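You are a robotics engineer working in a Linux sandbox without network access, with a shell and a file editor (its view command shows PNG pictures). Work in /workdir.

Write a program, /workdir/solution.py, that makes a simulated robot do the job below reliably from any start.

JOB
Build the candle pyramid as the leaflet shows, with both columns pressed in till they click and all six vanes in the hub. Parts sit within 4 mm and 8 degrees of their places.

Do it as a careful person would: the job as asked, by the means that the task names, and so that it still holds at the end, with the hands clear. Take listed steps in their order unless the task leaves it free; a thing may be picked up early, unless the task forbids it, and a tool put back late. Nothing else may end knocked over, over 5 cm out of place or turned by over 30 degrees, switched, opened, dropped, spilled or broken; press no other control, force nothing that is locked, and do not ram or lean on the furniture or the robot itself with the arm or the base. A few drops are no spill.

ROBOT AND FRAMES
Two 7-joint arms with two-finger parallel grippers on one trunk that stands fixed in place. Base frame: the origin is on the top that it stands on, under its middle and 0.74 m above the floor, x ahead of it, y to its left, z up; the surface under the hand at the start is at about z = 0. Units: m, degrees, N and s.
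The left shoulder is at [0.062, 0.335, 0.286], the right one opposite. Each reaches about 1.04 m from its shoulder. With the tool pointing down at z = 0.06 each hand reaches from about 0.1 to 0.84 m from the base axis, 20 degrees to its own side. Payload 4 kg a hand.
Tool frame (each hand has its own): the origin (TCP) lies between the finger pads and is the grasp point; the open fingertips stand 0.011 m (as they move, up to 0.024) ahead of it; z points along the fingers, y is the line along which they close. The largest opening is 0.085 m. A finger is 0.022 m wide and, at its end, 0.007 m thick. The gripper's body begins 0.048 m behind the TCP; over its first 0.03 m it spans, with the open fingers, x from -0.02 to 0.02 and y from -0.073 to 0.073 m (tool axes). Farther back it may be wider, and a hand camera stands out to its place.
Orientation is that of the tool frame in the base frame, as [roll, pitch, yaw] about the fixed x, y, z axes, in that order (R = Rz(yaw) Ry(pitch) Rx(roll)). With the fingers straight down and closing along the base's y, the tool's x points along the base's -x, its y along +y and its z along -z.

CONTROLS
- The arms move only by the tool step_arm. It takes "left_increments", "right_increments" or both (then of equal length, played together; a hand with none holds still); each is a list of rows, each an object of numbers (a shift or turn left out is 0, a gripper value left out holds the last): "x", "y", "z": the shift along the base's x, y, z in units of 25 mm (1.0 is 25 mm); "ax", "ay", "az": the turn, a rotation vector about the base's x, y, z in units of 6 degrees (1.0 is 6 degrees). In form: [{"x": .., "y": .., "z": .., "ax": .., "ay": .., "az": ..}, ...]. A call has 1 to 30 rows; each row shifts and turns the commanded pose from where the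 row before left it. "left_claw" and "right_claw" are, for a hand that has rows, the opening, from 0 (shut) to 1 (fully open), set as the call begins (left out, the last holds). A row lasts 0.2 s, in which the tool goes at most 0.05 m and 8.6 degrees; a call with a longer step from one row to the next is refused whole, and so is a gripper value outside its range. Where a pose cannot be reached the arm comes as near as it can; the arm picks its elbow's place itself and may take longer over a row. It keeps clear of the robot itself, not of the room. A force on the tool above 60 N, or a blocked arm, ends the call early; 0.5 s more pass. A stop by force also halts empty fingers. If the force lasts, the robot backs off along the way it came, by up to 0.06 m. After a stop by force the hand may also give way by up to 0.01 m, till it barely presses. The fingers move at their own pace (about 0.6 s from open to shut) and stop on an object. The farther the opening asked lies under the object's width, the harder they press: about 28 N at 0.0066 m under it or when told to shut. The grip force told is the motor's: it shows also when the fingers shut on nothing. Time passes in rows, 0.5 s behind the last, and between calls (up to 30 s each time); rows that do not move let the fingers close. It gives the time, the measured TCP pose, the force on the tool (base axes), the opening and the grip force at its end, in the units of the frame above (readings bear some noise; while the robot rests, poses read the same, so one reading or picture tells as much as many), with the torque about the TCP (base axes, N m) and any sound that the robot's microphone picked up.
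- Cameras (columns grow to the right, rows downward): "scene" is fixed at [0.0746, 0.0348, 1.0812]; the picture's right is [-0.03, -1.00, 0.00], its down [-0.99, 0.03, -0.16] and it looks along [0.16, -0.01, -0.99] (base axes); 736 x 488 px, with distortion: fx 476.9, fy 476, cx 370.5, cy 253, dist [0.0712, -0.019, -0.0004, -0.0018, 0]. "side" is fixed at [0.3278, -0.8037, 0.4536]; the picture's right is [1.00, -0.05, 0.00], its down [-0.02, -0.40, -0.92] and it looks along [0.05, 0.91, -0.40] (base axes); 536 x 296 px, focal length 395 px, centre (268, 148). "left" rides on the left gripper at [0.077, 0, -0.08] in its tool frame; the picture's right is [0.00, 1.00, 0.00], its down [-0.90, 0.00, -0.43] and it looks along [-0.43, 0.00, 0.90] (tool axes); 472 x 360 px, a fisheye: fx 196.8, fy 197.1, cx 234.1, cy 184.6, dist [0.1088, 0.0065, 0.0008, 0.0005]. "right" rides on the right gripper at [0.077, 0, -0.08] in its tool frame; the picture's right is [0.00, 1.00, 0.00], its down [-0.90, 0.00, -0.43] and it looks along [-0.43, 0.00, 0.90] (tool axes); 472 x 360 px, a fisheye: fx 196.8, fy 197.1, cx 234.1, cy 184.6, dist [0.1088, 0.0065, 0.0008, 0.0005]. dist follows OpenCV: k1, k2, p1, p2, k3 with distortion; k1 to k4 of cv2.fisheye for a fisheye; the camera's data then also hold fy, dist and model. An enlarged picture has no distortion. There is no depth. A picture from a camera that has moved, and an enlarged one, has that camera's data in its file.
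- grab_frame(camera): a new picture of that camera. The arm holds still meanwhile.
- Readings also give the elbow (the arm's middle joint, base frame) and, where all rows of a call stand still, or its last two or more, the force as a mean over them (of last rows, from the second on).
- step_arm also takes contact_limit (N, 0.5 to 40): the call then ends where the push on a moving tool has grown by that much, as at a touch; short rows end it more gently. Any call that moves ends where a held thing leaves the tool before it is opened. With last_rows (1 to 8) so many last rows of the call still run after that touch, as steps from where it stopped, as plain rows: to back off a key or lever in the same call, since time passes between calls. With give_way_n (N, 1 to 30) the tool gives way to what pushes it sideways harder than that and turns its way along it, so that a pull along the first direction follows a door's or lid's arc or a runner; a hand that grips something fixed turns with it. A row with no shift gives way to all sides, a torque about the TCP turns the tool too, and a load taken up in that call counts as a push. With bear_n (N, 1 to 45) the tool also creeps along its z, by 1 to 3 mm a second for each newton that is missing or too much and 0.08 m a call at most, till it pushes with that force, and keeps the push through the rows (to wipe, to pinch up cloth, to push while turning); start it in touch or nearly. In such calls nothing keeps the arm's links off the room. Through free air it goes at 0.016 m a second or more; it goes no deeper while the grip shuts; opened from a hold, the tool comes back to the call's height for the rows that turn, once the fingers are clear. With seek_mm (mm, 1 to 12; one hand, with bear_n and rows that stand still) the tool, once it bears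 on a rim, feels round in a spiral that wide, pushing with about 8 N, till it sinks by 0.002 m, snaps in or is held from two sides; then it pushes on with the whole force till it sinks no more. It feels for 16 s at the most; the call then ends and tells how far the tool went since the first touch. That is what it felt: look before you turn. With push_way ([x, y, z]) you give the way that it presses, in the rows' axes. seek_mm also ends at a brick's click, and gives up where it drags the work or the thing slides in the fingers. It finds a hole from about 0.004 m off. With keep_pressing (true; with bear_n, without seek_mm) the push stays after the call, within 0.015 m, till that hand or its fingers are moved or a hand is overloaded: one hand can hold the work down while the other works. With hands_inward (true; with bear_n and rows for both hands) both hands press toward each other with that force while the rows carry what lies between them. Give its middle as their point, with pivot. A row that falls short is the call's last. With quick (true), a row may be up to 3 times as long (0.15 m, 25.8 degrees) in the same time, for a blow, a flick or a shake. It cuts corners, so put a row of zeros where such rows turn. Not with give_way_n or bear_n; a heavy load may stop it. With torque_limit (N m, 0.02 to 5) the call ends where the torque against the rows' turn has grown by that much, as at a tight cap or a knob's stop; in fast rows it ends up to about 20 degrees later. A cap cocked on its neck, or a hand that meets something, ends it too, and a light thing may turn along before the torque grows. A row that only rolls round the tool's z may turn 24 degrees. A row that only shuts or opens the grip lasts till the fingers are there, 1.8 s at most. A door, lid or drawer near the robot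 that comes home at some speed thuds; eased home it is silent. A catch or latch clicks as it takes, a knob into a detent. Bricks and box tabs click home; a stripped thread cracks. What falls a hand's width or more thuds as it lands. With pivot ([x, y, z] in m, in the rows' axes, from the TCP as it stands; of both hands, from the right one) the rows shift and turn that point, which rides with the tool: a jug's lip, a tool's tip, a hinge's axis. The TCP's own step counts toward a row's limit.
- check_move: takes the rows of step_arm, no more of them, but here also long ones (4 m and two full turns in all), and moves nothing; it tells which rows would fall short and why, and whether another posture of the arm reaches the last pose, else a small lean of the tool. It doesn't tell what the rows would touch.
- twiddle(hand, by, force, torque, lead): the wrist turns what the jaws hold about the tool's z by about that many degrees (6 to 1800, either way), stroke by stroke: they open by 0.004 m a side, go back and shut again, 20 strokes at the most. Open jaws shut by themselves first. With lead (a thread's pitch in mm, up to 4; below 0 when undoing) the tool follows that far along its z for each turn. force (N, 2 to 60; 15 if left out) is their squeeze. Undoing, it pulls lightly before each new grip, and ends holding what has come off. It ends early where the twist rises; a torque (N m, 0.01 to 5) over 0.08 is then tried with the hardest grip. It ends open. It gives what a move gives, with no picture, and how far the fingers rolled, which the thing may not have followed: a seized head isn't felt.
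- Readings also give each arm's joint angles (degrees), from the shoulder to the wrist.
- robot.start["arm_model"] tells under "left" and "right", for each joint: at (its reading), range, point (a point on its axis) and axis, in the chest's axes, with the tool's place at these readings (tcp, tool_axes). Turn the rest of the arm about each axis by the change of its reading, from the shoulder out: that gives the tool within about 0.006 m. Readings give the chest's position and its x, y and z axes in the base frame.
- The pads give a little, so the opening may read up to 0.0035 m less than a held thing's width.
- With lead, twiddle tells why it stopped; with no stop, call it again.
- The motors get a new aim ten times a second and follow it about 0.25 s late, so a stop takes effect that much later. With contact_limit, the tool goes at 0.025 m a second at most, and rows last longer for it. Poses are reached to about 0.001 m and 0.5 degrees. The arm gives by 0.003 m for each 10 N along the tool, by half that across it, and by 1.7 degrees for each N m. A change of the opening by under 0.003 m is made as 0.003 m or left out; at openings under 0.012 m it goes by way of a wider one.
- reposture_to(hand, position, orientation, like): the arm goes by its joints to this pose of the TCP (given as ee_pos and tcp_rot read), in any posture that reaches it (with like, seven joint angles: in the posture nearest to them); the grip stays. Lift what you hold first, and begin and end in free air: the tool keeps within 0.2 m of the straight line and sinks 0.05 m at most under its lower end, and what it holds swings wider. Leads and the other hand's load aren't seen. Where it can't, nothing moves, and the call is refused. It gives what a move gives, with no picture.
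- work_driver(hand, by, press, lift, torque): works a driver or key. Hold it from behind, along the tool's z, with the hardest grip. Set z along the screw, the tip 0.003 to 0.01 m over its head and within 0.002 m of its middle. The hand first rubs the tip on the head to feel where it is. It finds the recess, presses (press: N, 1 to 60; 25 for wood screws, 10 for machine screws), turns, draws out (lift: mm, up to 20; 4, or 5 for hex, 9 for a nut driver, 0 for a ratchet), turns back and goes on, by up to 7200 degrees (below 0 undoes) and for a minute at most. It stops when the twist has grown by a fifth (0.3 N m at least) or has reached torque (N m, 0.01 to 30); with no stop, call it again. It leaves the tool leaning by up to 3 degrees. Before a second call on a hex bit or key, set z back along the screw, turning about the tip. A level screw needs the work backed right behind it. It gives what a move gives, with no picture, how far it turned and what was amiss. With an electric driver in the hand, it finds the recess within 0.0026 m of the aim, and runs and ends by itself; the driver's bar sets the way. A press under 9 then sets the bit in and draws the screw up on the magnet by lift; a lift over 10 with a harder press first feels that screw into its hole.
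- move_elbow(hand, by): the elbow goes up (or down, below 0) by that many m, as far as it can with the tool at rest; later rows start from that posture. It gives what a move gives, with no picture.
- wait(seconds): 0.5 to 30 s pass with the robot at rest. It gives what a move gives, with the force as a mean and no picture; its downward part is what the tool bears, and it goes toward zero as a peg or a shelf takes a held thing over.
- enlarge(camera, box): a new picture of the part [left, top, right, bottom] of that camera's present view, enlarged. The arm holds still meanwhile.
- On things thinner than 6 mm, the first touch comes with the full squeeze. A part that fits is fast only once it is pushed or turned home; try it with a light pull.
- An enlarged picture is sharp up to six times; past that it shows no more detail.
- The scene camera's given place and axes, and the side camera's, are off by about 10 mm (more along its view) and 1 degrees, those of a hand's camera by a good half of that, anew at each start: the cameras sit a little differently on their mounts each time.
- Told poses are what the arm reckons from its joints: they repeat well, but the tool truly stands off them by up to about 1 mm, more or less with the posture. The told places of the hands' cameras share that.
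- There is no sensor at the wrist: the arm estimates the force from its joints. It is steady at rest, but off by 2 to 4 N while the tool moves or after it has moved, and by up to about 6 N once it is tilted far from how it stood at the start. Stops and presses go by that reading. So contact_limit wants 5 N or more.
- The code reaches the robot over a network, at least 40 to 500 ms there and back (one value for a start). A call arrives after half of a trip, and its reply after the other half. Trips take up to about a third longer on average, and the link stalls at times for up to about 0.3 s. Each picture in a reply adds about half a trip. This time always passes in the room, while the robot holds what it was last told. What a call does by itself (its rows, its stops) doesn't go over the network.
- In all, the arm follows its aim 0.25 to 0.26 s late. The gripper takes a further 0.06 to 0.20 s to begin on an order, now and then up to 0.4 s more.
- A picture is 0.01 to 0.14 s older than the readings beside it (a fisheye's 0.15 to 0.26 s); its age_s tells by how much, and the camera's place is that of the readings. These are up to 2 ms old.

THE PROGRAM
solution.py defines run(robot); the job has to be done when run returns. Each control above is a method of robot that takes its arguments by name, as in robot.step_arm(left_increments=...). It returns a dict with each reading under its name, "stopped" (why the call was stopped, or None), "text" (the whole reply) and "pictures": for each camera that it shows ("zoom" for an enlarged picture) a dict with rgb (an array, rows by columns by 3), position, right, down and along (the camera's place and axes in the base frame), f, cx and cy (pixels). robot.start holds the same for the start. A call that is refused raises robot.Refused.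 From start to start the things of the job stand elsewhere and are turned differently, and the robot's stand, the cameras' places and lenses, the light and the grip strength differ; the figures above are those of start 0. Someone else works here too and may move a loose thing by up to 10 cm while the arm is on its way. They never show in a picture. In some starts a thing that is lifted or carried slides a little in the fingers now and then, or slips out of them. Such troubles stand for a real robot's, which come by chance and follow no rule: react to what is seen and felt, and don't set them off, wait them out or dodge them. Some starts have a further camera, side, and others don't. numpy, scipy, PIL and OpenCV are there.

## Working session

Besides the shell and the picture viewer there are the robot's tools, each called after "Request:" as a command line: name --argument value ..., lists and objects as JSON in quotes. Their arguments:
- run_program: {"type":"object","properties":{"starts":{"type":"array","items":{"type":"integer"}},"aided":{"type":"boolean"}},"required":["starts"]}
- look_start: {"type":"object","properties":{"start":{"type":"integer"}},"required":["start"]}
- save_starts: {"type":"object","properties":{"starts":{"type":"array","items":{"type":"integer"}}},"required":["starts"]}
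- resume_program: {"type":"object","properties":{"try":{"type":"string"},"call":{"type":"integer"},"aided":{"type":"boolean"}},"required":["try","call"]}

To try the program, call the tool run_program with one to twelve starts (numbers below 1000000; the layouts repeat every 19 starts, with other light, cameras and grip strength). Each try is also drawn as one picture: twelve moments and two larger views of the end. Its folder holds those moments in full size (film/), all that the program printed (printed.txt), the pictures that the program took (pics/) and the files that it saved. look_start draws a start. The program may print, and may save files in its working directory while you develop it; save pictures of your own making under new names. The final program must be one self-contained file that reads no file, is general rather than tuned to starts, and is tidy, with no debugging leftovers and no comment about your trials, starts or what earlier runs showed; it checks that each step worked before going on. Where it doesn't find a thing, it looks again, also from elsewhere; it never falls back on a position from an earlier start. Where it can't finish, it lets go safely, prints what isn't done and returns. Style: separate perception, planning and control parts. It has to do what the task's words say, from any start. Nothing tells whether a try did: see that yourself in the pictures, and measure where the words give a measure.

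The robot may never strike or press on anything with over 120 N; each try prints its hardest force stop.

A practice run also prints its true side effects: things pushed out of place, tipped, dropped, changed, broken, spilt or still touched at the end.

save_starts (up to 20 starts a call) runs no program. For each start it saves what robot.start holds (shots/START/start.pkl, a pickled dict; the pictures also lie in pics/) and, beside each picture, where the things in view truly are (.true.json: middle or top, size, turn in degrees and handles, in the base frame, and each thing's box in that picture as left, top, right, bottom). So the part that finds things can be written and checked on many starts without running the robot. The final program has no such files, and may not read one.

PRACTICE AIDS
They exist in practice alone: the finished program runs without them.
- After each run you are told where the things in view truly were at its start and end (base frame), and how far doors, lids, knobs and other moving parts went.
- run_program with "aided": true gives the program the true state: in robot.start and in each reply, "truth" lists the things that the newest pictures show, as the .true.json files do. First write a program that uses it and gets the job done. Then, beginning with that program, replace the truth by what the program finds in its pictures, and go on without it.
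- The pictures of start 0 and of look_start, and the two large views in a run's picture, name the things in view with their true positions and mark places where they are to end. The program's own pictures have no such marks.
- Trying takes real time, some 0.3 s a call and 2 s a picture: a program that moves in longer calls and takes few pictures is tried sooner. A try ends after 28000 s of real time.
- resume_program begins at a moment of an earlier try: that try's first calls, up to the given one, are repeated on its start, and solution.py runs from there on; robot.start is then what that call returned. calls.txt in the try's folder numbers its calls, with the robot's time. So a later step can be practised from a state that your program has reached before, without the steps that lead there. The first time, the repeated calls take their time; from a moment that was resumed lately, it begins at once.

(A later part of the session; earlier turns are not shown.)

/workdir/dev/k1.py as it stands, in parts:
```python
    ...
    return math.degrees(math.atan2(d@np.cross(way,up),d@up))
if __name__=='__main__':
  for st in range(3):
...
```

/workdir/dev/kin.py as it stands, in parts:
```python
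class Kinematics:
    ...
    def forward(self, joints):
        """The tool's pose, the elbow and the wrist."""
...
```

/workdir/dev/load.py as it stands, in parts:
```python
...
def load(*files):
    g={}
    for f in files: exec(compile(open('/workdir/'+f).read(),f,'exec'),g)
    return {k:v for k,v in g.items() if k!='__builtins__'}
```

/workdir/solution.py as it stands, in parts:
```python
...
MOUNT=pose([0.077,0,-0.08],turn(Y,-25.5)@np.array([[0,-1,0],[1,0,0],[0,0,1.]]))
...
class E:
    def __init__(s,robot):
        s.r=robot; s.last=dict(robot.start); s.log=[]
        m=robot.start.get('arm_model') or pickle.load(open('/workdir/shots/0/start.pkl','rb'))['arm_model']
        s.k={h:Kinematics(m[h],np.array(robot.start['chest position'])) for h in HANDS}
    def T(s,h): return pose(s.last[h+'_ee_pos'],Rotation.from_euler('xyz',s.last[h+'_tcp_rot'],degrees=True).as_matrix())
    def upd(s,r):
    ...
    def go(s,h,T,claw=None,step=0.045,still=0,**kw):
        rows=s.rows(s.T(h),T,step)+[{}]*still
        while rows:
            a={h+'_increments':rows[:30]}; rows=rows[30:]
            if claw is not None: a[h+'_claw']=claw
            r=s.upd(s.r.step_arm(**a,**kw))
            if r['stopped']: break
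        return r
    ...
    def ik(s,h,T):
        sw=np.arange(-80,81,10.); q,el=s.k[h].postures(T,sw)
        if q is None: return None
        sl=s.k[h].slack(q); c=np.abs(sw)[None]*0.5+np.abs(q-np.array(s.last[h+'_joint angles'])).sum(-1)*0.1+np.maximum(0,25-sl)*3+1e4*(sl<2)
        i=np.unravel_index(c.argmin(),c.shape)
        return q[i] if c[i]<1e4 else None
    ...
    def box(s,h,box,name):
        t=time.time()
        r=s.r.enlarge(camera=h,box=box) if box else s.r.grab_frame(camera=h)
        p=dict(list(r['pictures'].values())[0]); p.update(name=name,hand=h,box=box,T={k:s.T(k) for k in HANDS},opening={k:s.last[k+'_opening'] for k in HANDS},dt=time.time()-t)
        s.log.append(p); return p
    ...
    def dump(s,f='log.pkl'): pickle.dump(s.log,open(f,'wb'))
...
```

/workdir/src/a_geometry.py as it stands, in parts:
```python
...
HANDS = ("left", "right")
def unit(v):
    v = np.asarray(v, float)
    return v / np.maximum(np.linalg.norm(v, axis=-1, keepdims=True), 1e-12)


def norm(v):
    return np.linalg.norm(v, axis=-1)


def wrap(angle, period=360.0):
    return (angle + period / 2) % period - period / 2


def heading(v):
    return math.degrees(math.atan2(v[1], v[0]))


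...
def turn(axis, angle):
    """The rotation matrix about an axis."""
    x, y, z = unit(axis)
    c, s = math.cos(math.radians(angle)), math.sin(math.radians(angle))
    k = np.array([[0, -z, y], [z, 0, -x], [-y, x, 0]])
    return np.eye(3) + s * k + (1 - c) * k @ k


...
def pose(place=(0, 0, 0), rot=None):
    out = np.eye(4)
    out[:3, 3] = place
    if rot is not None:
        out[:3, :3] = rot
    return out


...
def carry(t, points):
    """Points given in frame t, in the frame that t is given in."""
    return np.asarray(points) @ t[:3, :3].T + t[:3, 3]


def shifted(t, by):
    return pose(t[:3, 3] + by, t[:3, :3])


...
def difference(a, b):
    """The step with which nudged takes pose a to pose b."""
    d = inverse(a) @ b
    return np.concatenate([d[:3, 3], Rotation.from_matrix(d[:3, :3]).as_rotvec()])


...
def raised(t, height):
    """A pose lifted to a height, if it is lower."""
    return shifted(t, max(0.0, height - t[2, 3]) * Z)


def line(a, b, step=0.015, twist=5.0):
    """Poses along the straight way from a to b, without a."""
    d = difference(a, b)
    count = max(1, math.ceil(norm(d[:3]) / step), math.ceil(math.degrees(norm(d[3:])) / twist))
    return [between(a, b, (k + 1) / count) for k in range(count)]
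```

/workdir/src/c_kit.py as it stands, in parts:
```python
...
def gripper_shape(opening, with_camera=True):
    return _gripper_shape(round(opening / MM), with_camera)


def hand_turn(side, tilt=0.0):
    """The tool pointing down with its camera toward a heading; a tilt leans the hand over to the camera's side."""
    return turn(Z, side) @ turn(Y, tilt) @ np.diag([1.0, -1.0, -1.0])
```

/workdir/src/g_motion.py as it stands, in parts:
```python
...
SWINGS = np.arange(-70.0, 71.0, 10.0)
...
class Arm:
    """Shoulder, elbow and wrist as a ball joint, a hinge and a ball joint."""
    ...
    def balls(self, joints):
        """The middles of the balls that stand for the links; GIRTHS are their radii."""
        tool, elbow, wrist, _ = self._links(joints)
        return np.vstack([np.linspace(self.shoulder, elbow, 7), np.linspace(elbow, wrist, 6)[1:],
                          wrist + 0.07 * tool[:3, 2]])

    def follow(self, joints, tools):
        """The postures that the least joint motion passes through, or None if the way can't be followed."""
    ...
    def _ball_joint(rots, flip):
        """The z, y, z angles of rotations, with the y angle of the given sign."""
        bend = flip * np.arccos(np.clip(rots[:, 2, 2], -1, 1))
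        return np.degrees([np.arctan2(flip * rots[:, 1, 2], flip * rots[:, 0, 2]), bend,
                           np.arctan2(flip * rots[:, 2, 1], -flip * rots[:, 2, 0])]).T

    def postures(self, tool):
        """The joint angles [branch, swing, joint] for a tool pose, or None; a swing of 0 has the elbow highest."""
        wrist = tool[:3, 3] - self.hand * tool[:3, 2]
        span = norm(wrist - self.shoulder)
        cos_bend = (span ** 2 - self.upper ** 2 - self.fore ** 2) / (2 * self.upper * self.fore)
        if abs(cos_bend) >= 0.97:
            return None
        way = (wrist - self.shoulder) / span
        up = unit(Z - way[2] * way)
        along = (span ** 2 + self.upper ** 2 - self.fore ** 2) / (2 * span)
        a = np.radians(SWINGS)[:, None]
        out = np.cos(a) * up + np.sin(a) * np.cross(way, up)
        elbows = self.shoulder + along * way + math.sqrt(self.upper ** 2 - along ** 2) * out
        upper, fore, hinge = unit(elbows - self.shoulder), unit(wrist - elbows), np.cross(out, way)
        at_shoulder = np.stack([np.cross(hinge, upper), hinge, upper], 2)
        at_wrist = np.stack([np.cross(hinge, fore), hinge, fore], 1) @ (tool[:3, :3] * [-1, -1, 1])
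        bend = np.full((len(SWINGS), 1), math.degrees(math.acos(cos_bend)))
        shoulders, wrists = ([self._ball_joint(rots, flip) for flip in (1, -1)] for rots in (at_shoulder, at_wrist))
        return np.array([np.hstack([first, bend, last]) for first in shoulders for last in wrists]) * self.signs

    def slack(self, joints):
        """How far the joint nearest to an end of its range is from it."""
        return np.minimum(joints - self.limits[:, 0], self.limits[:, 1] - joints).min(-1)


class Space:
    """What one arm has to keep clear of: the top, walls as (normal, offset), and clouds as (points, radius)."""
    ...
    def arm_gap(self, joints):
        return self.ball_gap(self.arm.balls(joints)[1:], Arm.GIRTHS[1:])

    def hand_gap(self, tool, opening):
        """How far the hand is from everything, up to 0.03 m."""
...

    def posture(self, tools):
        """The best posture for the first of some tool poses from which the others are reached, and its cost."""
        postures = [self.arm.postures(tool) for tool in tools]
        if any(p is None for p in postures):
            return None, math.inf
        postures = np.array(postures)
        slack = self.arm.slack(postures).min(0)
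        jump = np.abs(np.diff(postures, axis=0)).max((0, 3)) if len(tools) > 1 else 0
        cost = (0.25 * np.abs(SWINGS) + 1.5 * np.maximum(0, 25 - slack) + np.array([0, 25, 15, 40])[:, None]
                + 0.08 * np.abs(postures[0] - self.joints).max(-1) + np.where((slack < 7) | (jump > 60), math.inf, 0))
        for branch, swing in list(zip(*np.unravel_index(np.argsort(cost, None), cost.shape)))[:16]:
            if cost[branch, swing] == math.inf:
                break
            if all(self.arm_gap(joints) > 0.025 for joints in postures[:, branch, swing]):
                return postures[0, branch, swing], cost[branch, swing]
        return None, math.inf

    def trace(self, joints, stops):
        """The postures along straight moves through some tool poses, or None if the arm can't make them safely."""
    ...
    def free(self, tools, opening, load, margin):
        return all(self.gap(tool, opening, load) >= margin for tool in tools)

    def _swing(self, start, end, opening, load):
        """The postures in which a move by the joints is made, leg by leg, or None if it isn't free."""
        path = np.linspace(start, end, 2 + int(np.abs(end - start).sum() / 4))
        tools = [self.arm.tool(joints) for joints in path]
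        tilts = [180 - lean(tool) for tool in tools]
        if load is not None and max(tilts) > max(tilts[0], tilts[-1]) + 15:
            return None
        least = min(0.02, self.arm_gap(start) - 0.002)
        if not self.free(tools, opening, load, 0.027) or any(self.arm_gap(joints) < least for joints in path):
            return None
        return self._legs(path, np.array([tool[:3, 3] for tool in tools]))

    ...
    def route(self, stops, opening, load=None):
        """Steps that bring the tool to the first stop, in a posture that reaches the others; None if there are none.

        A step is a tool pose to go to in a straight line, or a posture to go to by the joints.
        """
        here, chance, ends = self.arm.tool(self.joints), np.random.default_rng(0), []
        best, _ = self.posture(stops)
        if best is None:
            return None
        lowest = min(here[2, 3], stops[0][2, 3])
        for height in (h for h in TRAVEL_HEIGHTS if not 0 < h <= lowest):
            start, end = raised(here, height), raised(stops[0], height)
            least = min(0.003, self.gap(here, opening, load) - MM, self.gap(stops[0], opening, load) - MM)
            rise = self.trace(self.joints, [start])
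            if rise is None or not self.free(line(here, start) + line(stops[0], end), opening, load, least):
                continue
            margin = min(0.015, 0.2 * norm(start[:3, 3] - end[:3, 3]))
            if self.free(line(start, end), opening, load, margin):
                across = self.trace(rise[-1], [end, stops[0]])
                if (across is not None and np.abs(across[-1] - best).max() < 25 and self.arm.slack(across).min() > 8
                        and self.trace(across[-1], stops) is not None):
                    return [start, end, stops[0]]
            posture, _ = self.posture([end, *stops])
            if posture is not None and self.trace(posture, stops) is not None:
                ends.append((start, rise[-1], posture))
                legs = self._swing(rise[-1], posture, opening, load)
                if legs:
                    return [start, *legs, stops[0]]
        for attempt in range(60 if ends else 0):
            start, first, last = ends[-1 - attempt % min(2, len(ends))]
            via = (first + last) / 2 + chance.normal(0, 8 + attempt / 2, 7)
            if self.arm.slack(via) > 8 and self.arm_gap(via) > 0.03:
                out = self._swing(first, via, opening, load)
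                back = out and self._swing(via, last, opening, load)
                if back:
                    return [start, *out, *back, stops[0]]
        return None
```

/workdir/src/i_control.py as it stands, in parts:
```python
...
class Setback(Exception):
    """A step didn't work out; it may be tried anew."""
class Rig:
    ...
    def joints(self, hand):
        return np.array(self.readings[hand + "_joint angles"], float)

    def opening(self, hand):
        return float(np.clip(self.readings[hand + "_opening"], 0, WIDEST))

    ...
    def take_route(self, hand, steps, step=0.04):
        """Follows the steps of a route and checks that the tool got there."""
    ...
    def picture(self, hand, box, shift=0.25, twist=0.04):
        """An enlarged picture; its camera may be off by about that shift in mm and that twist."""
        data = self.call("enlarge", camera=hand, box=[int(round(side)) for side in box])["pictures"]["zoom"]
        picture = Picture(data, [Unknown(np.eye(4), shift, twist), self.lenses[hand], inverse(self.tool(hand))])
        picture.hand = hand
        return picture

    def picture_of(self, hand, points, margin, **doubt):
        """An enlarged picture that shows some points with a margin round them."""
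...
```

```bash
cd /workdir && cat > dev/build.py <<'EOF'
import sys,glob
src=''.join(open(f).read() for f in sorted(glob.glob('/workdir/src/*.py')))
for f in sys.argv[1:]: src+='\n\n'+open('/workdir/dev/'+f).read()
compile(src,'s','exec'); open('/workdir/solution.py','w').write(src); print(len(src.split('\n')),'lines')
EOF
cat > src/e_room.py <<'EOF'


# ======================================================================================================================
# Perception 2: the room and what is known to stand in it
# ======================================================================================================================

def find_walls(data):
    """The back wall and the left wall as (normal, offset): they stand where the green mat ends in the scene picture."""
    rgb = cv2.GaussianBlur(data["rgb"], (0, 0), 1.2).astype(float) + 4
    green = (rgb[..., 1] > 1.08 * rgb[..., 0]) & (rgb[..., 1] > 1.03 * rgb[..., 2])
    green = ndimage.binary_opening(green, iterations=3)
    labels, _ = ndimage.label(green)
    pixels = np.argwhere(green & (np.bincount(labels.ravel())[labels] > 600))[::3, ::-1].astype(float)
    if len(pixels) < 2000:
        return None
    matrix = np.array([[data["f"], 0, data["cx"]], [0, data.get("fy", data["f"]), data["cy"]], [0, 0, 1]])
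    flat = cv2.undistortPoints(pixels[:, None], matrix, np.array(data.get("dist", np.zeros(5)), float))[:, 0]
    rays = np.column_stack([flat, np.ones(len(flat))]) @ np.array([data["right"], data["down"], data["along"]])
    points = data["position"] - rays * data["position"][2] / rays[:, 2:]
    yaw = min(np.arange(-20, 20.1, 0.25), key=lambda a: np.ptp(points @ turn(Z, a)[:, 0]))
    return [(normal, (points @ normal).max()) for normal in turn(Z, yaw).T[:2]]


@dataclass(eq=False)
class Thing:
    """Something of the kit, where it was last seen."""

    kind: str
    pose: np.ndarray
    score: float = 0.0
    fitted: bool = False

    @property
    def shape(self):
        return SHAPES[self.kind]

    @property
    def middle(self):
        return carry(self.pose, self.shape.middle)

    @property
    def corners(self):
        return carry(self.pose, self.shape.corners)


class Room:
    """The walls, the camera's mast, the things of the kit, and the clutter that is none of these."""

    MAST = np.linspace([0, 0, 0], [0, 0, 1.1], 38), 0.06
    WALL_MARGIN, CLUTTER_RADIUS = 0.02, 0.003

    def __init__(self, walls):
        self.walls, self.things = walls, []
        x, y = (grid.ravel() for grid in np.meshgrid(np.arange(0.9, 0, -0.015), np.arange(0, 1.5, 0.015)))
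        self.clutter = self.spot(x - 0.15, y, np.where(x < 0.33, 0.28, 0.19))

    def spot(self, from_back, from_left, height=0.0):
        """The place at some distances from the two walls."""
        (back, to_back), (left, to_left) = self.walls
        return sum(np.multiply.outer(length, way) for length, way in
                   ((to_back - from_back, back), (to_left - from_left, left), (height, Z)))

    def all(self, kind):
        return [thing for thing in self.things if thing.kind == kind]

    def blockers(self, *but):
        return [(thing.shape, thing.pose) for thing in self.things if thing not in but]

    def clouds(self, *but):
        return [self.MAST, (self.clutter, self.CLUTTER_RADIUS),
                *((carry(thing.pose, thing.shape.skin), 0.0) for thing in self.things if thing not in but)]

    def limits(self):
        return [(normal, offset - self.WALL_MARGIN) for normal, offset in self.walls]
EOF
cat > src/j_mover.py <<'EOF'


class Mover:
    """Brings the hands to poses by planned routes, and points their cameras."""

    def __init__(self, rig, room):
        self.rig, self.room = rig, room
        self.loads = {hand: None for hand in HANDS}

    def body(self, hand):
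        """An arm with its hand and load, as clouds."""
        rig, tool = self.rig, self.rig.tool(hand)
        arm, load = rig.arms[hand], self.loads[hand]
        return [(arm.balls(rig.joints(hand)), Arm.GIRTHS + 0.02),
                (carry(tool, gripper_shape(rig.opening(hand)).skin), 0.012),
                *([] if load is None else [(carry(tool, load), 0.005)])]

    def space(self, hand, but=(), alone=False):
        """What a hand has to keep clear of, leaving out some things; alone leaves out the other arm."""
        other = self.rig.arms[other_hand(hand)]
        clouds = self.room.clouds(*but) + [(np.linspace(other.shoulder * [1, 1, 0], other.shoulder, 8), 0.07)]
        clouds += [] if alone else self.body(other_hand(hand))
        return Space(self.rig.arms[hand], self.rig.joints(hand), clouds, self.room.limits())

    def _try_route(self, hand, stops, opening, but):
        space, load = self.space(hand, but), self.loads[hand]
        span = max(self.rig.opening(hand), opening or 0)
        alone = self.space(hand, but, alone=True)
        if any(space.hand_gap(stop, span) < min(0.01, alone.hand_gap(stop, span)) for stop in stops):
            return False
        route = space.route(stops, span, load)
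        if route:
            self.rig.take_route(hand, route, 0.04 if load is None else 0.028)
        return bool(route)

    def go(self, hand, stops, opening=None, but=(), may_park=True):
        """Goes to the first stop, so that the others can be reached from there; the other arm makes way if it must."""
        if not self._try_route(hand, stops, opening, but):
            if not (may_park and self.park(other_hand(hand)) and self._try_route(hand, stops, opening, but)):
                raise Setback(f"the {hand} hand found no free way")

    def park(self, hand):
        """Takes a hand up and out to its own side."""
        side = heading(self.rig.tool(hand)[:3, 0])
        across = (0.16, 0.24) if hand == "left" else (1.15, 1.05)
        space = self.space(hand)
        tools = [pose(self.room.spot(back, left, 0.36), hand_turn(way))
                 for left in across for back in (0.33, 0.42) for way in (side, 0, 180, 90, -90)]
        for tool in sorted(tools, key=lambda t: space.posture([t])[1] + 0.1 * abs(wrap(heading(t[:3, 0]) - side)))[:8]:
            if space.hand_gap(tool, WIDEST) > 0.025 and self._try_route(hand, [tool], None, ()):
                return True
        return False

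    def aim(self, hand, target, views):
        """Points a camera at a target from the best that can be reached of some (heading, elevation, distance, cost)."""
        for alone in (False, True):
            space, options = self.space(hand, alone=alone), []
            for side, elevation, distance, cost in views:
                tool = view_pose(target, side, elevation, distance)
                if space.hand_gap(tool, self.rig.opening(hand)) > 0.025:
                    options.append((cost + space.posture([tool])[1], len(options), tool))
            for cost, _, tool in sorted(options)[:4]:
                if cost < math.inf and self._try_route(hand, [tool], None, ()):
                    return True
            if alone or self.loads[other_hand(hand)] is not None or not self.park(other_hand(hand)):
                return False
EOF
cat >> src/a_geometry.py <<'EOF'


def other_hand(hand):
    return HANDS[1 - HANDS.index(hand)]
EOF
cat > src/h_grasp.py <<'EOF'


# ======================================================================================================================
# Planning 2: views, grasps and places
# ======================================================================================================================

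def view_pose(target, side, elevation, distance):
    """The tool pose whose camera looks at a target from a heading and an elevation, past the fingers."""
    rot = hand_turn(side, 64.5 + 16 - elevation)
    return pose(target + turn(Z, side) @ turn(Y, -elevation) @ X * distance - rot @ MOUNT[:3, 3], rot)


def views_about(side, elevation, distance, sides=(0, 20, -20, 45, -45, 75, -75)):
    """A view and those near it, as (heading, elevation, distance, cost)."""
    return [(side + a, elevation + b, distance + c, 0.7 * abs(a) + 1.5 * abs(b) + 300 * abs(c))
            for a in sides for b in (0, -12, 12) for c in (0, -0.05, 0.05)]
EOF
cat > dev/devbase.py <<'EOF'
import pickle, time, json, traceback
np.set_printoptions(precision=3,suppress=True,linewidth=220)
LOG=[]; CALLS=[0]
_call=Rig.call
def call(self,name,**a):
    CALLS[0]+=1
    r=_call(self,name,**a)
    ex=[l for l in r['text'].split('\n') if l and not l.startswith(('left_','right_','t:','chest','left joints','right joints','stops so far'))]
    if name!='enlarge' and (ex or r['stopped']): print('  >> call',CALLS[0],name,'t=%.0f'%r['t'],r['stopped'],ex)
    if name=='enlarge':
        p=dict(r['pictures']['zoom']); p['rgb']=cv2.imencode('.png',p['rgb'])[1]
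        p.update(hand=a['camera'],box=a['box'],T={h:self.tool(h) for h in HANDS},q={h:self.joints(h) for h in HANDS},opening={h:self.opening(h) for h in HANDS},t=r['t'],call=CALLS[0],lens=self.lenses[a['camera']],offsets=dict(self.offsets),tag=TAG[0])
        LOG.append(p)
    return r
Rig.call=call
TAG=['']
def dd(a,b): return (difference(a,b)*[1e3,1e3,1e3,57.3,57.3,57.3]).round(2)
EOF
cat > dev/e5.py <<'EOF'
def run(robot):
    t0=time.time(); c0=time.process_time()
    rig=Rig(robot); room=Room(find_walls(robot.start['pictures']['scene'])); m=Mover(rig,room)
    _tr=Rig.take_route
    def tr(self,hand,steps,step=0.04):
        t=self.readings['t']; q0=self.joints(hand); _tr(self,hand,steps,step)
        print(hand,''.join('L' if s.ndim==2 else 'J' for s in steps),'dt %.1f'%(self.readings['t']-t),q0.round(0),self.joints(hand).round(0),self.tool(hand)[:3,3])
    Rig.take_route=tr
    try:
        for hand,left,side in (('left',.25,90),('right',.85,-90),('left',.35,0),('right',.78,0),('left',.5,170),('right',.65,-170)):
            TAG[0]='survey'
            if not m.aim(hand,room.spot(.42,left),views_about(side,74,.46)): print('NO VIEW',hand,side); continue
            for x in (90,228):
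                for y in (0,110): rig.picture(hand,[x,y,x+150,y+125])
        B=room.spot(.43,.54)
        for hand,side in (('right',-110),('right',-10),('left',110),('left',10)):
            TAG[0]='base'
            if not m.aim(hand,B,views_about(side,55,.44)): print('NO VIEW',hand,side); continue
            rig.picture_of(hand,B[None],.15)
        TAG[0]='mast'
        if m.aim('right',np.array([0,0,.15]),views_about(-35,35,.5)): rig.picture_of('right',np.array([[0,0,0],[0,0,.45]]),.1)
    except Exception: traceback.print_exc(file=__import__('sys').stdout)
    pickle.dump((LOG,room.walls,robot.start['arm_model']),open('log.pkl','wb')); print('real %.0f cpu %.0f sim %.0f'%(time.time()-t0,time.process_time()-c0,rig.readings['t']))
EOF
cat > dev/fake.py <<'EOF'
"""offline kinematic stand-in for the robot, to test the planner"""
import pickle,sys,numpy as np
g={}; exec(compile(open('/workdir/solution.py').read(),'solution.py','exec'),g); globals().update({k:v for k,v in g.items() if k!='__builtins__'})
class Fake:
    class Refused(Exception): pass
    def __init__(s,k):
        s.start=pickle.load(open(f'/workdir/shots/{k}/start.pkl','rb')); s.r={k:v for k,v in s.start.items() if k not in('pictures','arm_model')}; s.r['text']=''; s.r['stopped']=None
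        s.arm={h:Arm(s.start['arm_model'][h],np.array(s.start['chest position'])) for h in HANDS}
    def set(s,h,q,T):
        s.r[h+'_joint angles']=q; s.r[h+'_ee_pos']=T[:3,3]; s.r[h+'_tcp_rot']=Rotation.from_matrix(T[:3,:3]).as_euler('xyz',degrees=True)
    def step_arm(s,**a):
        for h in HANDS:
            if h+'_increments' in a:
                T=pose(s.r[h+'_ee_pos'],Rotation.from_euler('xyz',s.r[h+'_tcp_rot'],degrees=True).as_matrix()); Ts=[]
                for r in a[h+'_increments']:
                    N=pose(T[:3,3]+.025*np.array([r.get(k,0) for k in 'xyz']),Rotation.from_rotvec([6*r.get(k,0) for k in('ax','ay','az')],degrees=True).as_matrix()@T[:3,:3]); Ts+=line(T,N); T=N; s.r['t']+=.2
                s.set(h,s.arm[h].follow(np.array(s.r[h+'_joint angles']),Ts)[-1],T)
                if h+'_claw' in a: s.r[h+'_opening']=a[h+'_claw']*.085
        s.r['t']+=.7; return dict(s.r)
    def reposture_to(s,hand,position,orientation,like):
        s.r['t']+=1+np.abs(np.array(like)-s.r[hand+'_joint angles']).max()/20; s.set(hand,np.array(like),s.arm[hand].tool(np.array(like))); return dict(s.r)
    def enlarge(s,camera,box): return dict(s.r,pictures={'zoom':dict(rgb=np.zeros((8,8,3),np.uint8),f=500,cx=4,cy=4)})
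if __name__=='__main__':
    import os; os.chdir('/tmp')
    for k in sys.argv[1:]: print('--',k); run(Fake(int(k)))
EOF
python3 dev/build.py devbase.py e5.py && python3 dev/fake.py 0 2; python3 dev/fake.py 1 3 4 5 6 7 8 9 10 11 12 13 14 15 16 17 18 | grep -v "^left\|^right" | paste -s | cut -c1-1500
```

```text
1143 lines
-- 0
left LJL dt 14.1 [ 22.  38. -22.  53.  13.  91. 141.] [115.   8. 133. 100. -12.  88. -71.] [0.332 0.345 0.371]
right LJL dt 13.1 [118. -32.  72. 102.  30.  89. 130.] [119.   8. 136. 100. -12.  88. -72.] [ 0.33  -0.338  0.371]
left LJL dt 7.3 [115.   8. 133. 100. -12.  88. -71.] [ 55.  10.  43.  87.  -8.  92. -12.] [0.373 0.203 0.371]
right LJL dt 7.2 [119.   8. 136. 100. -12.  88. -72.] [57.  9. 48. 88. -8. 92. -9.] [ 0.371 -0.227  0.371]
left LJL dt 10.2 [ 55.  10.  43.  87.  -8.  92. -12.] [ 53.   2.   0.  93.   5.  80. 136.] [0.29  0.06  0.371]
right LJL dt 12.1 [57.  9. 48. 88. -8. 92. -9.] [ 36.  14.   0.  79.  -2.  92. 154.] [ 0.367 -0.09   0.372]
right LJJL dt 18.6 [ 36.  14.   0.  79.  -2.  92. 154.] [ 150.   23.  145.  123.  -39.   69. -102.] [ 0.27  -0.126  0.321]
right LJJL dt 12.4 [ 150.   23.  145.  123.  -39.   69. -102.] [ 22.  33.   0.  63. -20.  99. -52.] [ 0.449 -0.061  0.321]
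left LJJL dt 15.6 [ 53.   2.   0.  93.   5.  80. 136.] [ 155.   22.  153.  124.  -36.   70. -100.] [0.27  0.153 0.321]
left LJJL dt 11.5 [ 155.   22.  153.  124.  -36.   70. -100.] [ 12.  18.  -0.  88. -23.  85. -62.] [0.406 0.135 0.321]
right LJL dt 7.3 [ 22.  33.   0.  63. -20.  99. -52.] [-54.  27. -90.  91. -17. 102. -76.] [ 0.245 -0.171  0.436]
real 2 cpu 2 sim 129
-- 2
right LLL dt 1.9 [ -21.   13.   21.   84.   -5.   84. -138.] [ -24.   22.   21.   71.   -8.   89. -137.] [ 0.433 -0.608  0.36 ]
right LLL dt 1.9 [ -21.   13.   21.   84.   -5.   84. -138.] [ -24.   22.   21.   71.   -8.   89. -137.] [ 0.433 -0.608  0.36 ]
NO VIEW left 90
right LLL dt 3.5 [ -24.   22.   21.   71.   -8.   89. -137.] [-23.   1.   7.  94.  -6.  88. -60.] [ 0.338 -0.452  0.371]
right LLL dt 3.5 [ -24.   22.   21.   71.   -8.   89. -137.] [-23.   1.   7.  94.  -6.  88. -60.] [ 0.338 -0.452  0.371]
right LLL dt 2.1 [-23.   1.   7.  94.  -6.  88. -60.] [-34.  12.  14.  83.  -3.  85. -42.] [ 0.343 -0.61   0.36 ]
right LLL dt 2.1 [-23.   1.   7.  94.  -6.  88. -60.] [-34.  12.  14.  83.  -3.  85. -42.] [ 0.343 -0.61   0.36 ]
NO VIEW left 0
right LLL dt 3.5 [-34.  12.  14.  83.  -3.  85. -42.] [-11.   5. -10.  89.   1.  92.   1.] [ 0.377 -0.341  0.371]
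right LLL dt 3.5 [-34.  12.  14.  83.  -3.  85. -42.] [-11.   5. -10.  89.   1.  92.   1.] [ 0.377 -0.341  0.371]
left LLL dt 2.9 [ 40.  46.   4.  41.  -3.  93. 143.] [ 63.  15.   0.  77.   5.  84. 127.] [ 0.288 -0.053  0.371]
left LLL dt 2.9 [ 40.  46.   4.  41.  -3.  93. 143.] [ 63.  15.   0.  77.   5.  84. 127.] [ 0.288 -0.053  0.371]
right LJL dt 10.4 [-11.   5. -10.  89.   1.  92.   1.] [-33.  14. -70.  88.  11.  92. 153.] [ 0.369 -0.204  0.372]
right LJL dt 10.4 [-11.   5. -10.  89.   1.  92.   1.] [-33.  14. -70.  88.  11.  92. 153.] [ 0.369 -0.204  0.372]
right LJL dt 18.3 [-33.  14. -70.  88.  11.  92. 153.] [-140.   25. -149.  124.  -10.   64. -117.] [ 0.269 -0.24   0.321]
right LJL dt 18.3 [-33.  14. -70.  88.  11.  92. 153.] [-140.   25. -149.  124.  -10.   64. -117.] [ 0.269 -0.24   0.321]
right LJL dt 11.1 [-140.   25. -149.  124.  -10.   64. -117.] [ 26.  20.   0.  76.  -8.  94. -36.] [ 0.397 -0.114  0.345]
right LJL dt 11.1 [-140.   25. -149.  124.  -10.   64. -117.] [ 26.  20.   0.  76.  -8.  94. -36.] [ 0.397 -0.114  0.345]
left LJJL dt 16.5 [ 63.  15.   0.  77.   5.  84. 127.] [ 140.   26.  124.  118.  -46.   67. -112.] [0.269 0.039 0.321]
left LJJL dt 16.5 [ 63.  15.   0.  77.   5.  84. 127.] [ 140.   26.  124.  118.  -46.   67. -112.] [0.269 0.039 0.321]
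left LJJL dt 12.2 [ 140.   26.  124.  118.  -46.   67. -112.] [ 22.  22.   0.  74. -25.  90. -76.] [0.421 0.044 0.362]
left LJJL dt 12.2 [ 140.   26.  124.  118.  -46.   67. -112.] [ 22.  22.   0.  74. -25.  90. -76.] [0.421 0.044 0.362]
right LJL dt 7.3 [ 26.  20.   0.  76.  -8.  94. -36.] [-54.  27. -90.  91. -17. 102. -76.] [ 0.245 -0.171  0.436]
right LJL dt 7.3 [ 26.  20.   0.  76.  -8.  94. -36.] [-54.  27. -90.  91. -17. 102. -76.] [ 0.245 -0.171  0.436]
real 4 cpu 4 sim 90
-- 1	real 2 cpu 2 sim 129	-- 3	real 2 cpu 2 sim 130	-- 4	real 2 cpu 2 sim 123	-- 5	real 1 cpu 1 sim 112	-- 6	real 2 cpu 2 sim 121	-- 7	real 1 cpu 1 sim 127	-- 8	real 2 cpu 2 sim 121	-- 9	real 2 cpu 2 sim 127	-- 10	real 2 cpu 2 sim 119	-- 11	real 2 cpu 2 sim 130	-- 12	real 1 cpu 1 sim 113	-- 13	real 2 cpu 2 sim 131	-- 14	real 2 cpu 2 sim 126	-- 15	real 2 cpu 2 sim 127	-- 16	real 2 cpu 2 sim 111	-- 17	real 2 cpu 2 sim 117	-- 18	real 2 cpu 2 sim 125
```

```bash
cd /workdir && python3 - <<'EOF'
p='/workdir/src/g_motion.py'; s=open(p).read()
s=s.replace('''        shoulders, wrists = ([self._ball_joint(rots, flip) for flip in (1, -1)] for rots in (at_shoulder, at_wrist))
        return np.array([np.hstack([first, bend, last]) for first in shoulders for last in wrists]) * self.signs
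''','''        forward, backward = (self._ball_joint(at_shoulder, flip) for flip in (1, -1))
        first = np.where(np.abs(forward[:, 2:]) <= 90, forward, backward)
        return np.array([np.hstack([first, bend, self._ball_joint(at_wrist, flip)]) for flip in (1, -1)]) * self.signs
''')
s=s.replace('''The joint angles [branch, swing, joint] for a tool pose, or None; a swing of 0 has the elbow highest.''','''The joint angles [wrist flip, swing, joint] for a tool pose, or None; swing 0 has the elbow highest.''')
s=s.replace("self.arm.balls(joints)[1:], Arm.GIRTHS[1:]","self.arm.balls(joints)[3:], Arm.GIRTHS[3:]")
s=s.replace("np.abs(np.diff(postures, axis=0)).max((0, 3))","np.abs(np.diff(postures[..., 3:], axis=0)).max((0, 3))")
s=s.replace("np.array([0, 25, 15, 40])[:, None]","np.array([[0], [30]])")
s=s.replace("for branch, swing in list","for flip, swing in list").replace("cost[branch, swing]","cost[flip, swing]").replace("postures[:, branch, swing]","postures[:, flip, swing]").replace("postures[0, branch, swing]","postures[0, flip, swing]")
s=s.replace('''                if (across is not None and np.abs(across[-1] - best).max() < 25 and self.arm.slack(across).min() > 8
                        and self.trace(across[-1], stops) is not None):''','''                if (across is not None and norm(self.arm.balls(across[-1]) - self.arm.balls(best)).max() < 0.1
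                        and self.arm.slack(across).min() > 8 and self.trace(across[-1], stops) is not None):''')
open(p,'w').write(s)
p='/workdir/dev/e5.py'; s=open(p).read()
s=s.replace("    _tr=Rig.take_route\n","").replace("def run(robot):","_tr=Rig.take_route\ndef run(robot):")
open(p,'w').write(s)
EOF
python3 dev/build.py devbase.py e5.py && python3 dev/fake.py 2; python3 dev/fake.py 0 1 3 4 5 6 7 8 9 10 11 12 13 14 15 16 17 18 | grep -v "^left\|^right" | paste -s | cut -c1-1500
```

```text
1144 lines
-- 2
right LLL dt 1.9 [ -21.   13.   21.   84.   -5.   84. -138.] [ -24.   22.   21.   71.   -8.   89. -137.] [ 0.433 -0.608  0.36 ]
NO VIEW left 90
right LLL dt 3.5 [ -24.   22.   21.   71.   -8.   89. -137.] [-23.   1.   7.  94.  -6.  88. -60.] [ 0.338 -0.452  0.371]
left LLL dt 6.1 [ 40.  46.   4.  41.  -3.  93. 143.] [ 67.  18.  46.  78. -15.  95. -23.] [0.366 0.089 0.371]
right LLL dt 3.5 [-23.   1.   7.  94.  -6.  88. -60.] [-10.   5.  -9.  89.   1.  92.   1.] [ 0.377 -0.341  0.371]
left LJL dt 10.3 [ 67.  18.  46.  78. -15.  95. -23.] [ 63.  15.   0.  77.   5.  84. 127.] [ 0.288 -0.053  0.371]
right LJJL dt 12.0 [-10.   5.  -9.  89.   1.  92.   1.] [ 54. -30.  -0. 120.  13.  77. 135.] [ 0.217 -0.231  0.355]
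right LJL dt 16.4 [ 54. -30.  -0. 120.  13.  77. 135.] [-12. -19.   0. 124. -26.  73. -90.] [ 0.269 -0.24   0.321]
right LLL dt 3.9 [-12. -19.   0. 124. -26.  73. -90.] [ 13.  21. -20.  76.  -2.  94. -43.] [ 0.397 -0.114  0.345]
left LJJL dt 15.1 [ 63.  15.   0.  77.   5.  84. 127.] [ 112.    7.   90.  109.  -34.   64. -100.] [0.32  0.048 0.321]
left LJJL dt 11.2 [ 112.    7.   90.  109.  -34.   64. -100.] [ 22.  22.   0.  74. -25.  90. -76.] [0.421 0.044 0.362]
right LJL dt 6.3 [ 13.  21. -20.  76.  -2.  94. -43.] [-54.  27. -90.  91. -17. 102. -76.] [ 0.245 -0.171  0.436]
real 3 cpu 3 sim 90
-- 0	real 2 cpu 1 sim 103	-- 1	real 2 cpu 1 sim 106	-- 3	real 2 cpu 1 sim 104	-- 4	real 1 cpu 1 sim 92	-- 5	real 1 cpu 1 sim 100	-- 6	NO VIEW left 90	real 4 cpu 4 sim 97	-- 7	real 1 cpu 1 sim 107	-- 8	real 1 cpu 1 sim 107	-- 9	real 1 cpu 1 sim 104	-- 10	real 1 cpu 1 sim 93	-- 11	real 1 cpu 1 sim 105	-- 12	real 1 cpu 1 sim 103	-- 13	real 1 cpu 1 sim 103	-- 14	real 2 cpu 2 sim 99	-- 15	real 1 cpu 1 sim 106	-- 16	real 2 cpu 2 sim 92	-- 17	real 3 cpu 3 sim 105	-- 18	real 2 cpu 2 sim 104
```

```bash
cd /workdir/dev && cat > t1.py <<'EOF'
from fake import *
r=Fake(2); rig=Rig(r); room=Room(find_walls(r.start['pictures']['scene'])); m=Mover(rig,room)
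sp=m.space('left'); print(room.walls)
for v in views_about(90,74,.46)[::5]:
    T=view_pose(room.spot(.42,.25),*v[:3]); q,c=sp.posture([T]); print(v,T[:3,3],round(sp.hand_gap(T,.085),3),q,c)
EOF
python3 t1.py
```

```text
[(array([1.   , 0.026, 0.   ]), np.float64(0.7470151549621882)), (array([-0.026,  1.   ,  0.   ]), np.float64(0.4308000909039063))]
(90, 74, 0.46, 0.0) [0.322 0.231 0.371] 0.03 [-36.106  -8.458 -41.951 100.545 -12.155  85.235 -94.607] 21.48458874169471
(90, 62, 0.51, 33.0) [0.322 0.33  0.399] -0.045 None inf
(110, 74, 0.41000000000000003, 29.0) [0.313 0.215 0.323] 0.03 [ -27.579   -9.492  -38.682  110.368  -11.959   74.021 -117.893] 23.347470742412103
(110, 86, 0.46, 32.0) [0.335 0.155 0.372] 0.03 [  35.491    5.003    0.      89.568    3.113   89.966 -145.616] 23.06526694018774
(70, 74, 0.51, 29.0) [0.341 0.241 0.419] 0.03 [-63.385  -6.112 -66.03   88.316 -11.845  96.035 -73.486] 25.846759283688915
(70, 86, 0.41000000000000003, 47.0) [0.308 0.151 0.322] 0.03 [ 115.211    6.806   81.765  102.65    -1.419   77.657 -103.109] 22.16472106962314
(135, 62, 0.46, 49.5) [0.239 0.272 0.355] 0.018 None inf
(135, 86, 0.51, 64.5) [0.346 0.166 0.422] 0.03 [  70.7      8.481   47.7     79.161   -4.275  100.204 -158.604] 39.510291014694715
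(45, 62, 0.41000000000000003, 64.5) [0.389 0.256 0.311] 0.03 [ 24.934  15.083  31.42   93.464 -19.163  88.705 -35.407] 16.74853117308479
(165, 74, 0.46, 52.5) [0.282 0.2   0.371] 0.03 [ -56.684  -30.84   -47.725  105.602  -25.25    89.96  -154.212] 42.57130725256749
(165, 62, 0.51, 85.5) [0.186 0.226 0.399] 0.03 [ -14.035  -41.335  -16.875  113.01   -15.592   88.688 -167.717] 68.908902189793
(15, 74, 0.41000000000000003, 67.5) [0.349 0.196 0.323] 0.03 [ 21.106   5.487   0.     98.092  -3.865  81.699 -35.371] 14.245688879139507
(15, 86, 0.46, 70.5) [0.287 0.18  0.372] 0.03 [-25.27  -14.466 -47.743 102.312  -7.404  83.135 -36.361] 19.324879927065467
```

```bash
cd /workdir && python3 - <<'EOF'
p='/workdir/src/g_motion.py'; s=open(p).read()
a=s.index("        for attempt in range(60 if ends else 0):")
s=s[:a]+'''        for attempt in range(40 if ends else 0):
            start, first, last = ends[-1 - attempt % min(2, len(ends))]
            halfway = first + chance.uniform(0.25, 0.75) * (last - first)
            tool = shifted(self.arm.tool(halfway), chance.normal(0, 0.02 + attempt * 0.003, 3))
            via, _ = self.posture([raised(tool, start[2, 3])], halfway)
            out = via is not None and self._swing(first, via, opening, load)
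            back = out and self._swing(via, last, opening, load)
            if back:
                return [start, *out, *back, stops[0]]
        return None
'''
s=s.replace("def posture(self, tools):","def posture(self, tools, near=None):")
s=s.replace('''        cost = (0.25 * np.abs(SWINGS) + 1.5 * np.maximum(0, 25 - slack) + np.array([[0], [30]])
                + 0.08 * np.abs(postures[0] - self.joints).max(-1) + np.where((slack < 7) | (jump > 60), math.inf, 0))
''','''        travel = np.abs(postures[0] - (self.joints if near is None else near)).max(-1)
        cost = (0.2 * np.abs(SWINGS) + 0.1 * np.abs(postures[0, ..., 2]) + 1.5 * np.maximum(0, 25 - slack)
                + np.array([[0], [30]]) + 0.1 * travel + np.where((slack < 7) | (jump > 60), math.inf, 0))
''')
open(p,'w').write(s)
EOF
python3 dev/build.py devbase.py e5.py && python3 dev/fake.py 2 0; python3 dev/fake.py 1 3 4 5 6 7 8 9 10 11 12 13 14 15 16 17 18 | grep -v "^left\|^right" | paste -s | cut -c1-1500
```

```text
1146 lines
-- 2
right LLL dt 1.9 [ -21.   13.   21.   84.   -5.   84. -138.] [ -24.   22.   21.   71.   -8.   89. -137.] [ 0.433 -0.608  0.36 ]
NO VIEW left 90
right LLL dt 3.5 [ -24.   22.   21.   71.   -8.   89. -137.] [-23.   1.   7.  94.  -6.  88. -60.] [ 0.338 -0.452  0.371]
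left LLL dt 6.1 [ 40.  46.   4.  41.  -3.  93. 143.] [ 67.  18.  46.  78. -15.  95. -23.] [0.366 0.089 0.371]
right LLL dt 3.5 [-23.   1.   7.  94.  -6.  88. -60.] [-10.   5.  -9.  89.   1.  92.   1.] [ 0.377 -0.341  0.371]
left LJL dt 10.3 [ 67.  18.  46.  78. -15.  95. -23.] [ 63.  15.   0.  77.   5.  84. 127.] [ 0.288 -0.053  0.371]
right LJJL dt 12.0 [-10.   5.  -9.  89.   1.  92.   1.] [ 54. -30.  -0. 120.  13.  77. 135.] [ 0.217 -0.231  0.355]
right LJL dt 16.4 [ 54. -30.  -0. 120.  13.  77. 135.] [-12. -19.   0. 124. -26.  73. -90.] [ 0.269 -0.24   0.321]
right LLL dt 3.9 [-12. -19.   0. 124. -26.  73. -90.] [ 13.  21. -20.  76.  -2.  94. -43.] [ 0.397 -0.114  0.345]
left LJJL dt 15.2 [ 63.  15.   0.  77.   5.  84. 127.] [ 112.    7.   90.  109.  -34.   64. -100.] [0.32  0.048 0.321]
left LJJL dt 10.6 [ 112.    7.   90.  109.  -34.   64. -100.] [ 22.  22.   0.  74. -25.  90. -76.] [0.421 0.044 0.362]
right LJL dt 6.3 [ 13.  21. -20.  76.  -2.  94. -43.] [-54.  27. -90.  91. -17. 102. -76.] [ 0.245 -0.171  0.436]
real 4 cpu 4 sim 90
-- 0
left LJL dt 14.5 [ 22.  38. -22.  53.  13.  91. 141.] [-10.  -5.   0. 100.  -6.  86. -79.] [0.332 0.345 0.371]
right LJL dt 13.5 [118. -32.  72. 102.  30.  89. 130.] [ -9.  -5.   0. 100.  -6.  86. -80.] [ 0.33  -0.338  0.371]
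left LLL dt 3.5 [-10.  -5.   0. 100.  -6.  86. -79.] [  6.   8. -16.  87.  -0.  92. -23.] [0.373 0.203 0.371]
right LLL dt 3.5 [ -9.  -5.   0. 100.  -6.  86. -80.] [  5.   7. -14.  88.  -0.  92. -18.] [ 0.371 -0.227  0.371]
left LJL dt 10.7 [  6.   8. -16.  87.  -0.  92. -23.] [ 53.   2.   0.  93.   5.  80. 136.] [0.29  0.06  0.371]
right LJL dt 11.0 [  5.   7. -14.  88.  -0.  92. -18.] [ 73. -15.  -0. 113.  17.  74. 113.] [ 0.215 -0.117  0.355]
right LJL dt 17.1 [ 73. -15.  -0. 113.  17.  74. 113.] [  26.  -16.    1.  123.  -21.   57. -127.] [ 0.27  -0.126  0.321]
right LLL dt 3.3 [  26.  -16.    1.  123.  -21.   57. -127.] [ 24.  33.   4.  63. -22. 100. -51.] [ 0.449 -0.061  0.321]
left LJL dt 15.5 [ 53.   2.   0.  93.   5.  80. 136.] [  18.  -18.   -0.  124.  -23.   60. -118.] [0.27  0.153 0.321]
left LLL dt 2.7 [  18.  -18.   -0.  124.  -23.   60. -118.] [ 17.  18.   8.  88. -25.  86. -60.] [0.406 0.135 0.321]
right LJL dt 8.0 [ 24.  33.   4.  63. -22. 100. -51.] [129. -39.  77.  91.  -8.  99. -92.] [ 0.245 -0.171  0.436]
real 1 cpu 1 sim 103
-- 1	real 2 cpu 2 sim 106	-- 3	real 2 cpu 2 sim 108	-- 4	real 1 cpu 1 sim 93	-- 5	real 2 cpu 2 sim 94	-- 6	real 7 cpu 7 sim 104	-- 7	real 2 cpu 2 sim 104	-- 8	real 2 cpu 2 sim 109	-- 9	real 2 cpu 2 sim 104	-- 10	real 1 cpu 1 sim 94	-- 11	real 2 cpu 2 sim 132	-- 12	real 2 cpu 2 sim 104	-- 13	real 1 cpu 1 sim 104	-- 14	real 2 cpu 2 sim 98	-- 15	real 2 cpu 2 sim 139	-- 16	real 2 cpu 2 sim 97	-- 17	real 2 cpu 2 sim 102	-- 18	real 1 cpu 1 sim 104
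```

```bash
cd /workdir/dev && cat > t1.py <<'EOF'
from fake import *
r=Fake(2); rig=Rig(r); room=Room(find_walls(r.start['pictures']['scene'])); m=Mover(rig,room)
sp=m.space('left')
T=view_pose(room.spot(.42,.25),90,74,.46); q,c=sp.posture([T]); here=rig.tool('left'); print(sp.gap(here,.085,None))
for h in (0,.37,.43):
    rise=sp.trace(sp.joints,[raised(here,h)]); print(h,None if rise is None else rise[-1])
    if rise is None: continue
    p,_=sp.posture([raised(T,h),T]); print(p)
    if p is None: continue
    print([(round(sp.arm_gap(j),3),round(sp.hand_gap(sp.arm.tool(j),.085),3)) for j in np.linspace(rise[-1],p,12)])
EOF
python3 t1.py | sed 's/np.float64//g'
```

```text
0.012724154213745884
0 [ 39.866  45.762   3.709  41.171  -2.66   93.124 142.578]
[-36.106  -8.458 -41.951 100.545 -12.155  85.235 -94.607]
[(0.05, (0.013)), (0.05, (0.017)), (0.05, 0.03), (0.05, 0.03), ((0.049), 0.03), ((0.029), 0.03), ((0.01), 0.03), ((0.0), 0.03), ((-0.001), 0.03), ((0.007), 0.03), ((0.023), 0.03), ((0.045), 0.03)]
0.37 None
0.43 None
```

```bash
cd /workdir && python3 - <<'EOF'
p='/workdir/src/g_motion.py'; s=open(p).read()
s=s.replace('''            rise = self.trace(self.joints, [start])
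            if rise is None or''','''            rise = self.trace(self.joints, [start])
            if rise is None:
                start = shifted(start, 0.08 * unit((self.arm.shoulder - here[:3, 3]) * [1, 1, 0]))
                rise = self.trace(self.joints, [start])
            if rise is None or''')
open(p,'w').write(s)
p='/workdir/src/e_room.py'; s=open(p).read()
s=s.replace('''np.arange(0.9, 0, -0.015), np.arange(0, 1.5, 0.015)))
        self.clutter = self.spot(x - 0.15, y, np.where(x < 0.33, 0.28, 0.19))''','''np.arange(0, 0.75, 0.015), np.arange(0, 1.5, 0.015)))
        self.clutter = self.spot(x, y, np.clip(0.37 - x, 0.195, 0.28))''')
open(p,'w').write(s)
EOF
python3 dev/build.py devbase.py e5.py && python3 dev/fake.py 2 1 3 4 5 6 7 8 9 10 11 12 13 14 15 16 17 18 | grep -v "^left\|^right" | paste -s | cut -c1-1500
```

```text
1149 lines
-- 2	NO VIEW left 90	real 13 cpu 13 sim 90	-- 1	real 2 cpu 2 sim 106	-- 3	real 1 cpu 1 sim 108	-- 4	real 1 cpu 1 sim 93	-- 5	real 1 cpu 1 sim 93	-- 6	real 6 cpu 6 sim 104	-- 7	real 1 cpu 1 sim 104	-- 8	real 1 cpu 1 sim 108	-- 9	real 1 cpu 1 sim 103	-- 10	real 1 cpu 1 sim 94	-- 11	real 2 cpu 2 sim 132	-- 12	real 2 cpu 2 sim 104	-- 13	real 1 cpu 1 sim 104	-- 14	real 2 cpu 2 sim 98	-- 15	real 2 cpu 2 sim 138	-- 16	real 2 cpu 2 sim 96	-- 17	real 2 cpu 2 sim 102	-- 18	real 1 cpu 1 sim 104
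```

```bash
cd /workdir && python3 - <<'EOF'
p='/workdir/src/g_motion.py'; s=open(p).read()
a=s.index("                if (across is not None and norm(")
s=s[:a]+'''                if across is not None and self.arm.slack(across).min() > 8 and self.trace(across[-1], stops) is not None:
                    straight = straight or [start, end, stops[0]]
                    if norm(self.arm.balls(across[-1]) - self.arm.balls(best)).max() < 0.1:
                        return [start, end, stops[0]]
            posture, _ = self.posture([end, *stops])
            if posture is not None and self.trace(posture, stops) is not None:
                ends.append((start, rise[-1], posture))
                legs = self._swing(rise[-1], posture, opening, load)
                if legs:
                    return [start, *legs, stops[0]]
        if straight or not ends:
            return straight
        return self._detour(ends[-2:], stops[0], opening, load)

    def _detour(self, ends, stop, opening, load):
        """A route by way of one more posture, for one of some (tool pose, first posture, last posture)."""
        chance = np.random.default_rng(0)
        for attempt in range(80):
            start, first, last = ends[attempt % len(ends)]
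            halfway = self.arm.tool(first + chance.uniform(0.2, 0.8) * (last - first))
            tool = raised(shifted(halfway, chance.normal(0, 0.02 + attempt * 0.0015, 3)), start[2, 3])
            postures = self.arm.postures(tool)
            via = None if postures is None else postures[0, chance.integers(2, len(SWINGS) - 2)]
            if via is not None and self.arm.slack(via) > 8 and self.arm_gap(via) > 0.03:
                out = self._swing(first, via, opening, load)
                back = out and self._swing(via, last, opening, load)
                if back:
                    return [start, *out, *back, stop]
        return None
'''
s=s.replace("here, chance, ends = self.arm.tool(self.joints), np.random.default_rng(0), []","here, straight, ends = self.arm.tool(self.joints), None, []")
s=s.replace("def posture(self, tools, near=None):","def posture(self, tools):").replace("(self.joints if near is None else near)","self.joints")
s=s.replace('''        if not self.free(tools, opening, load, 0.027) or any(self.arm_gap(joints) < least for joints in path):''','''        if any(self.arm_gap(joints) < least for joints in path) or not self.free(tools, opening, load, 0.027):''')
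open(p,'w').write(s)
EOF
python3 dev/build.py devbase.py e5.py && python3 dev/fake.py 2 1 3 4 5 6 7 8 9 10 11 12 13 14 15 16 17 18 | grep -v "^left\|^right" | paste -s | cut -c1-1500
```

```text
1159 lines
-- 2	NO VIEW left 90	real 9 cpu 9 sim 70	-- 1	real 2 cpu 2 sim 139	-- 3	real 2 cpu 2 sim 116	-- 4	real 1 cpu 1 sim 93	-- 5	real 2 cpu 2 sim 97	-- 6	real 3 cpu 3 sim 87	-- 7	real 2 cpu 2 sim 120	-- 8	real 2 cpu 2 sim 140	-- 9	real 1 cpu 1 sim 108	-- 10	real 1 cpu 1 sim 94	-- 11	real 2 cpu 2 sim 137	-- 12	real 2 cpu 2 sim 107	-- 13	real 1 cpu 1 sim 104	-- 14	real 2 cpu 2 sim 78	-- 15	real 2 cpu 2 sim 116	-- 16	real 2 cpu 2 sim 101	-- 17	real 3 cpu 3 sim 106	-- 18	real 2 cpu 2 sim 109
```

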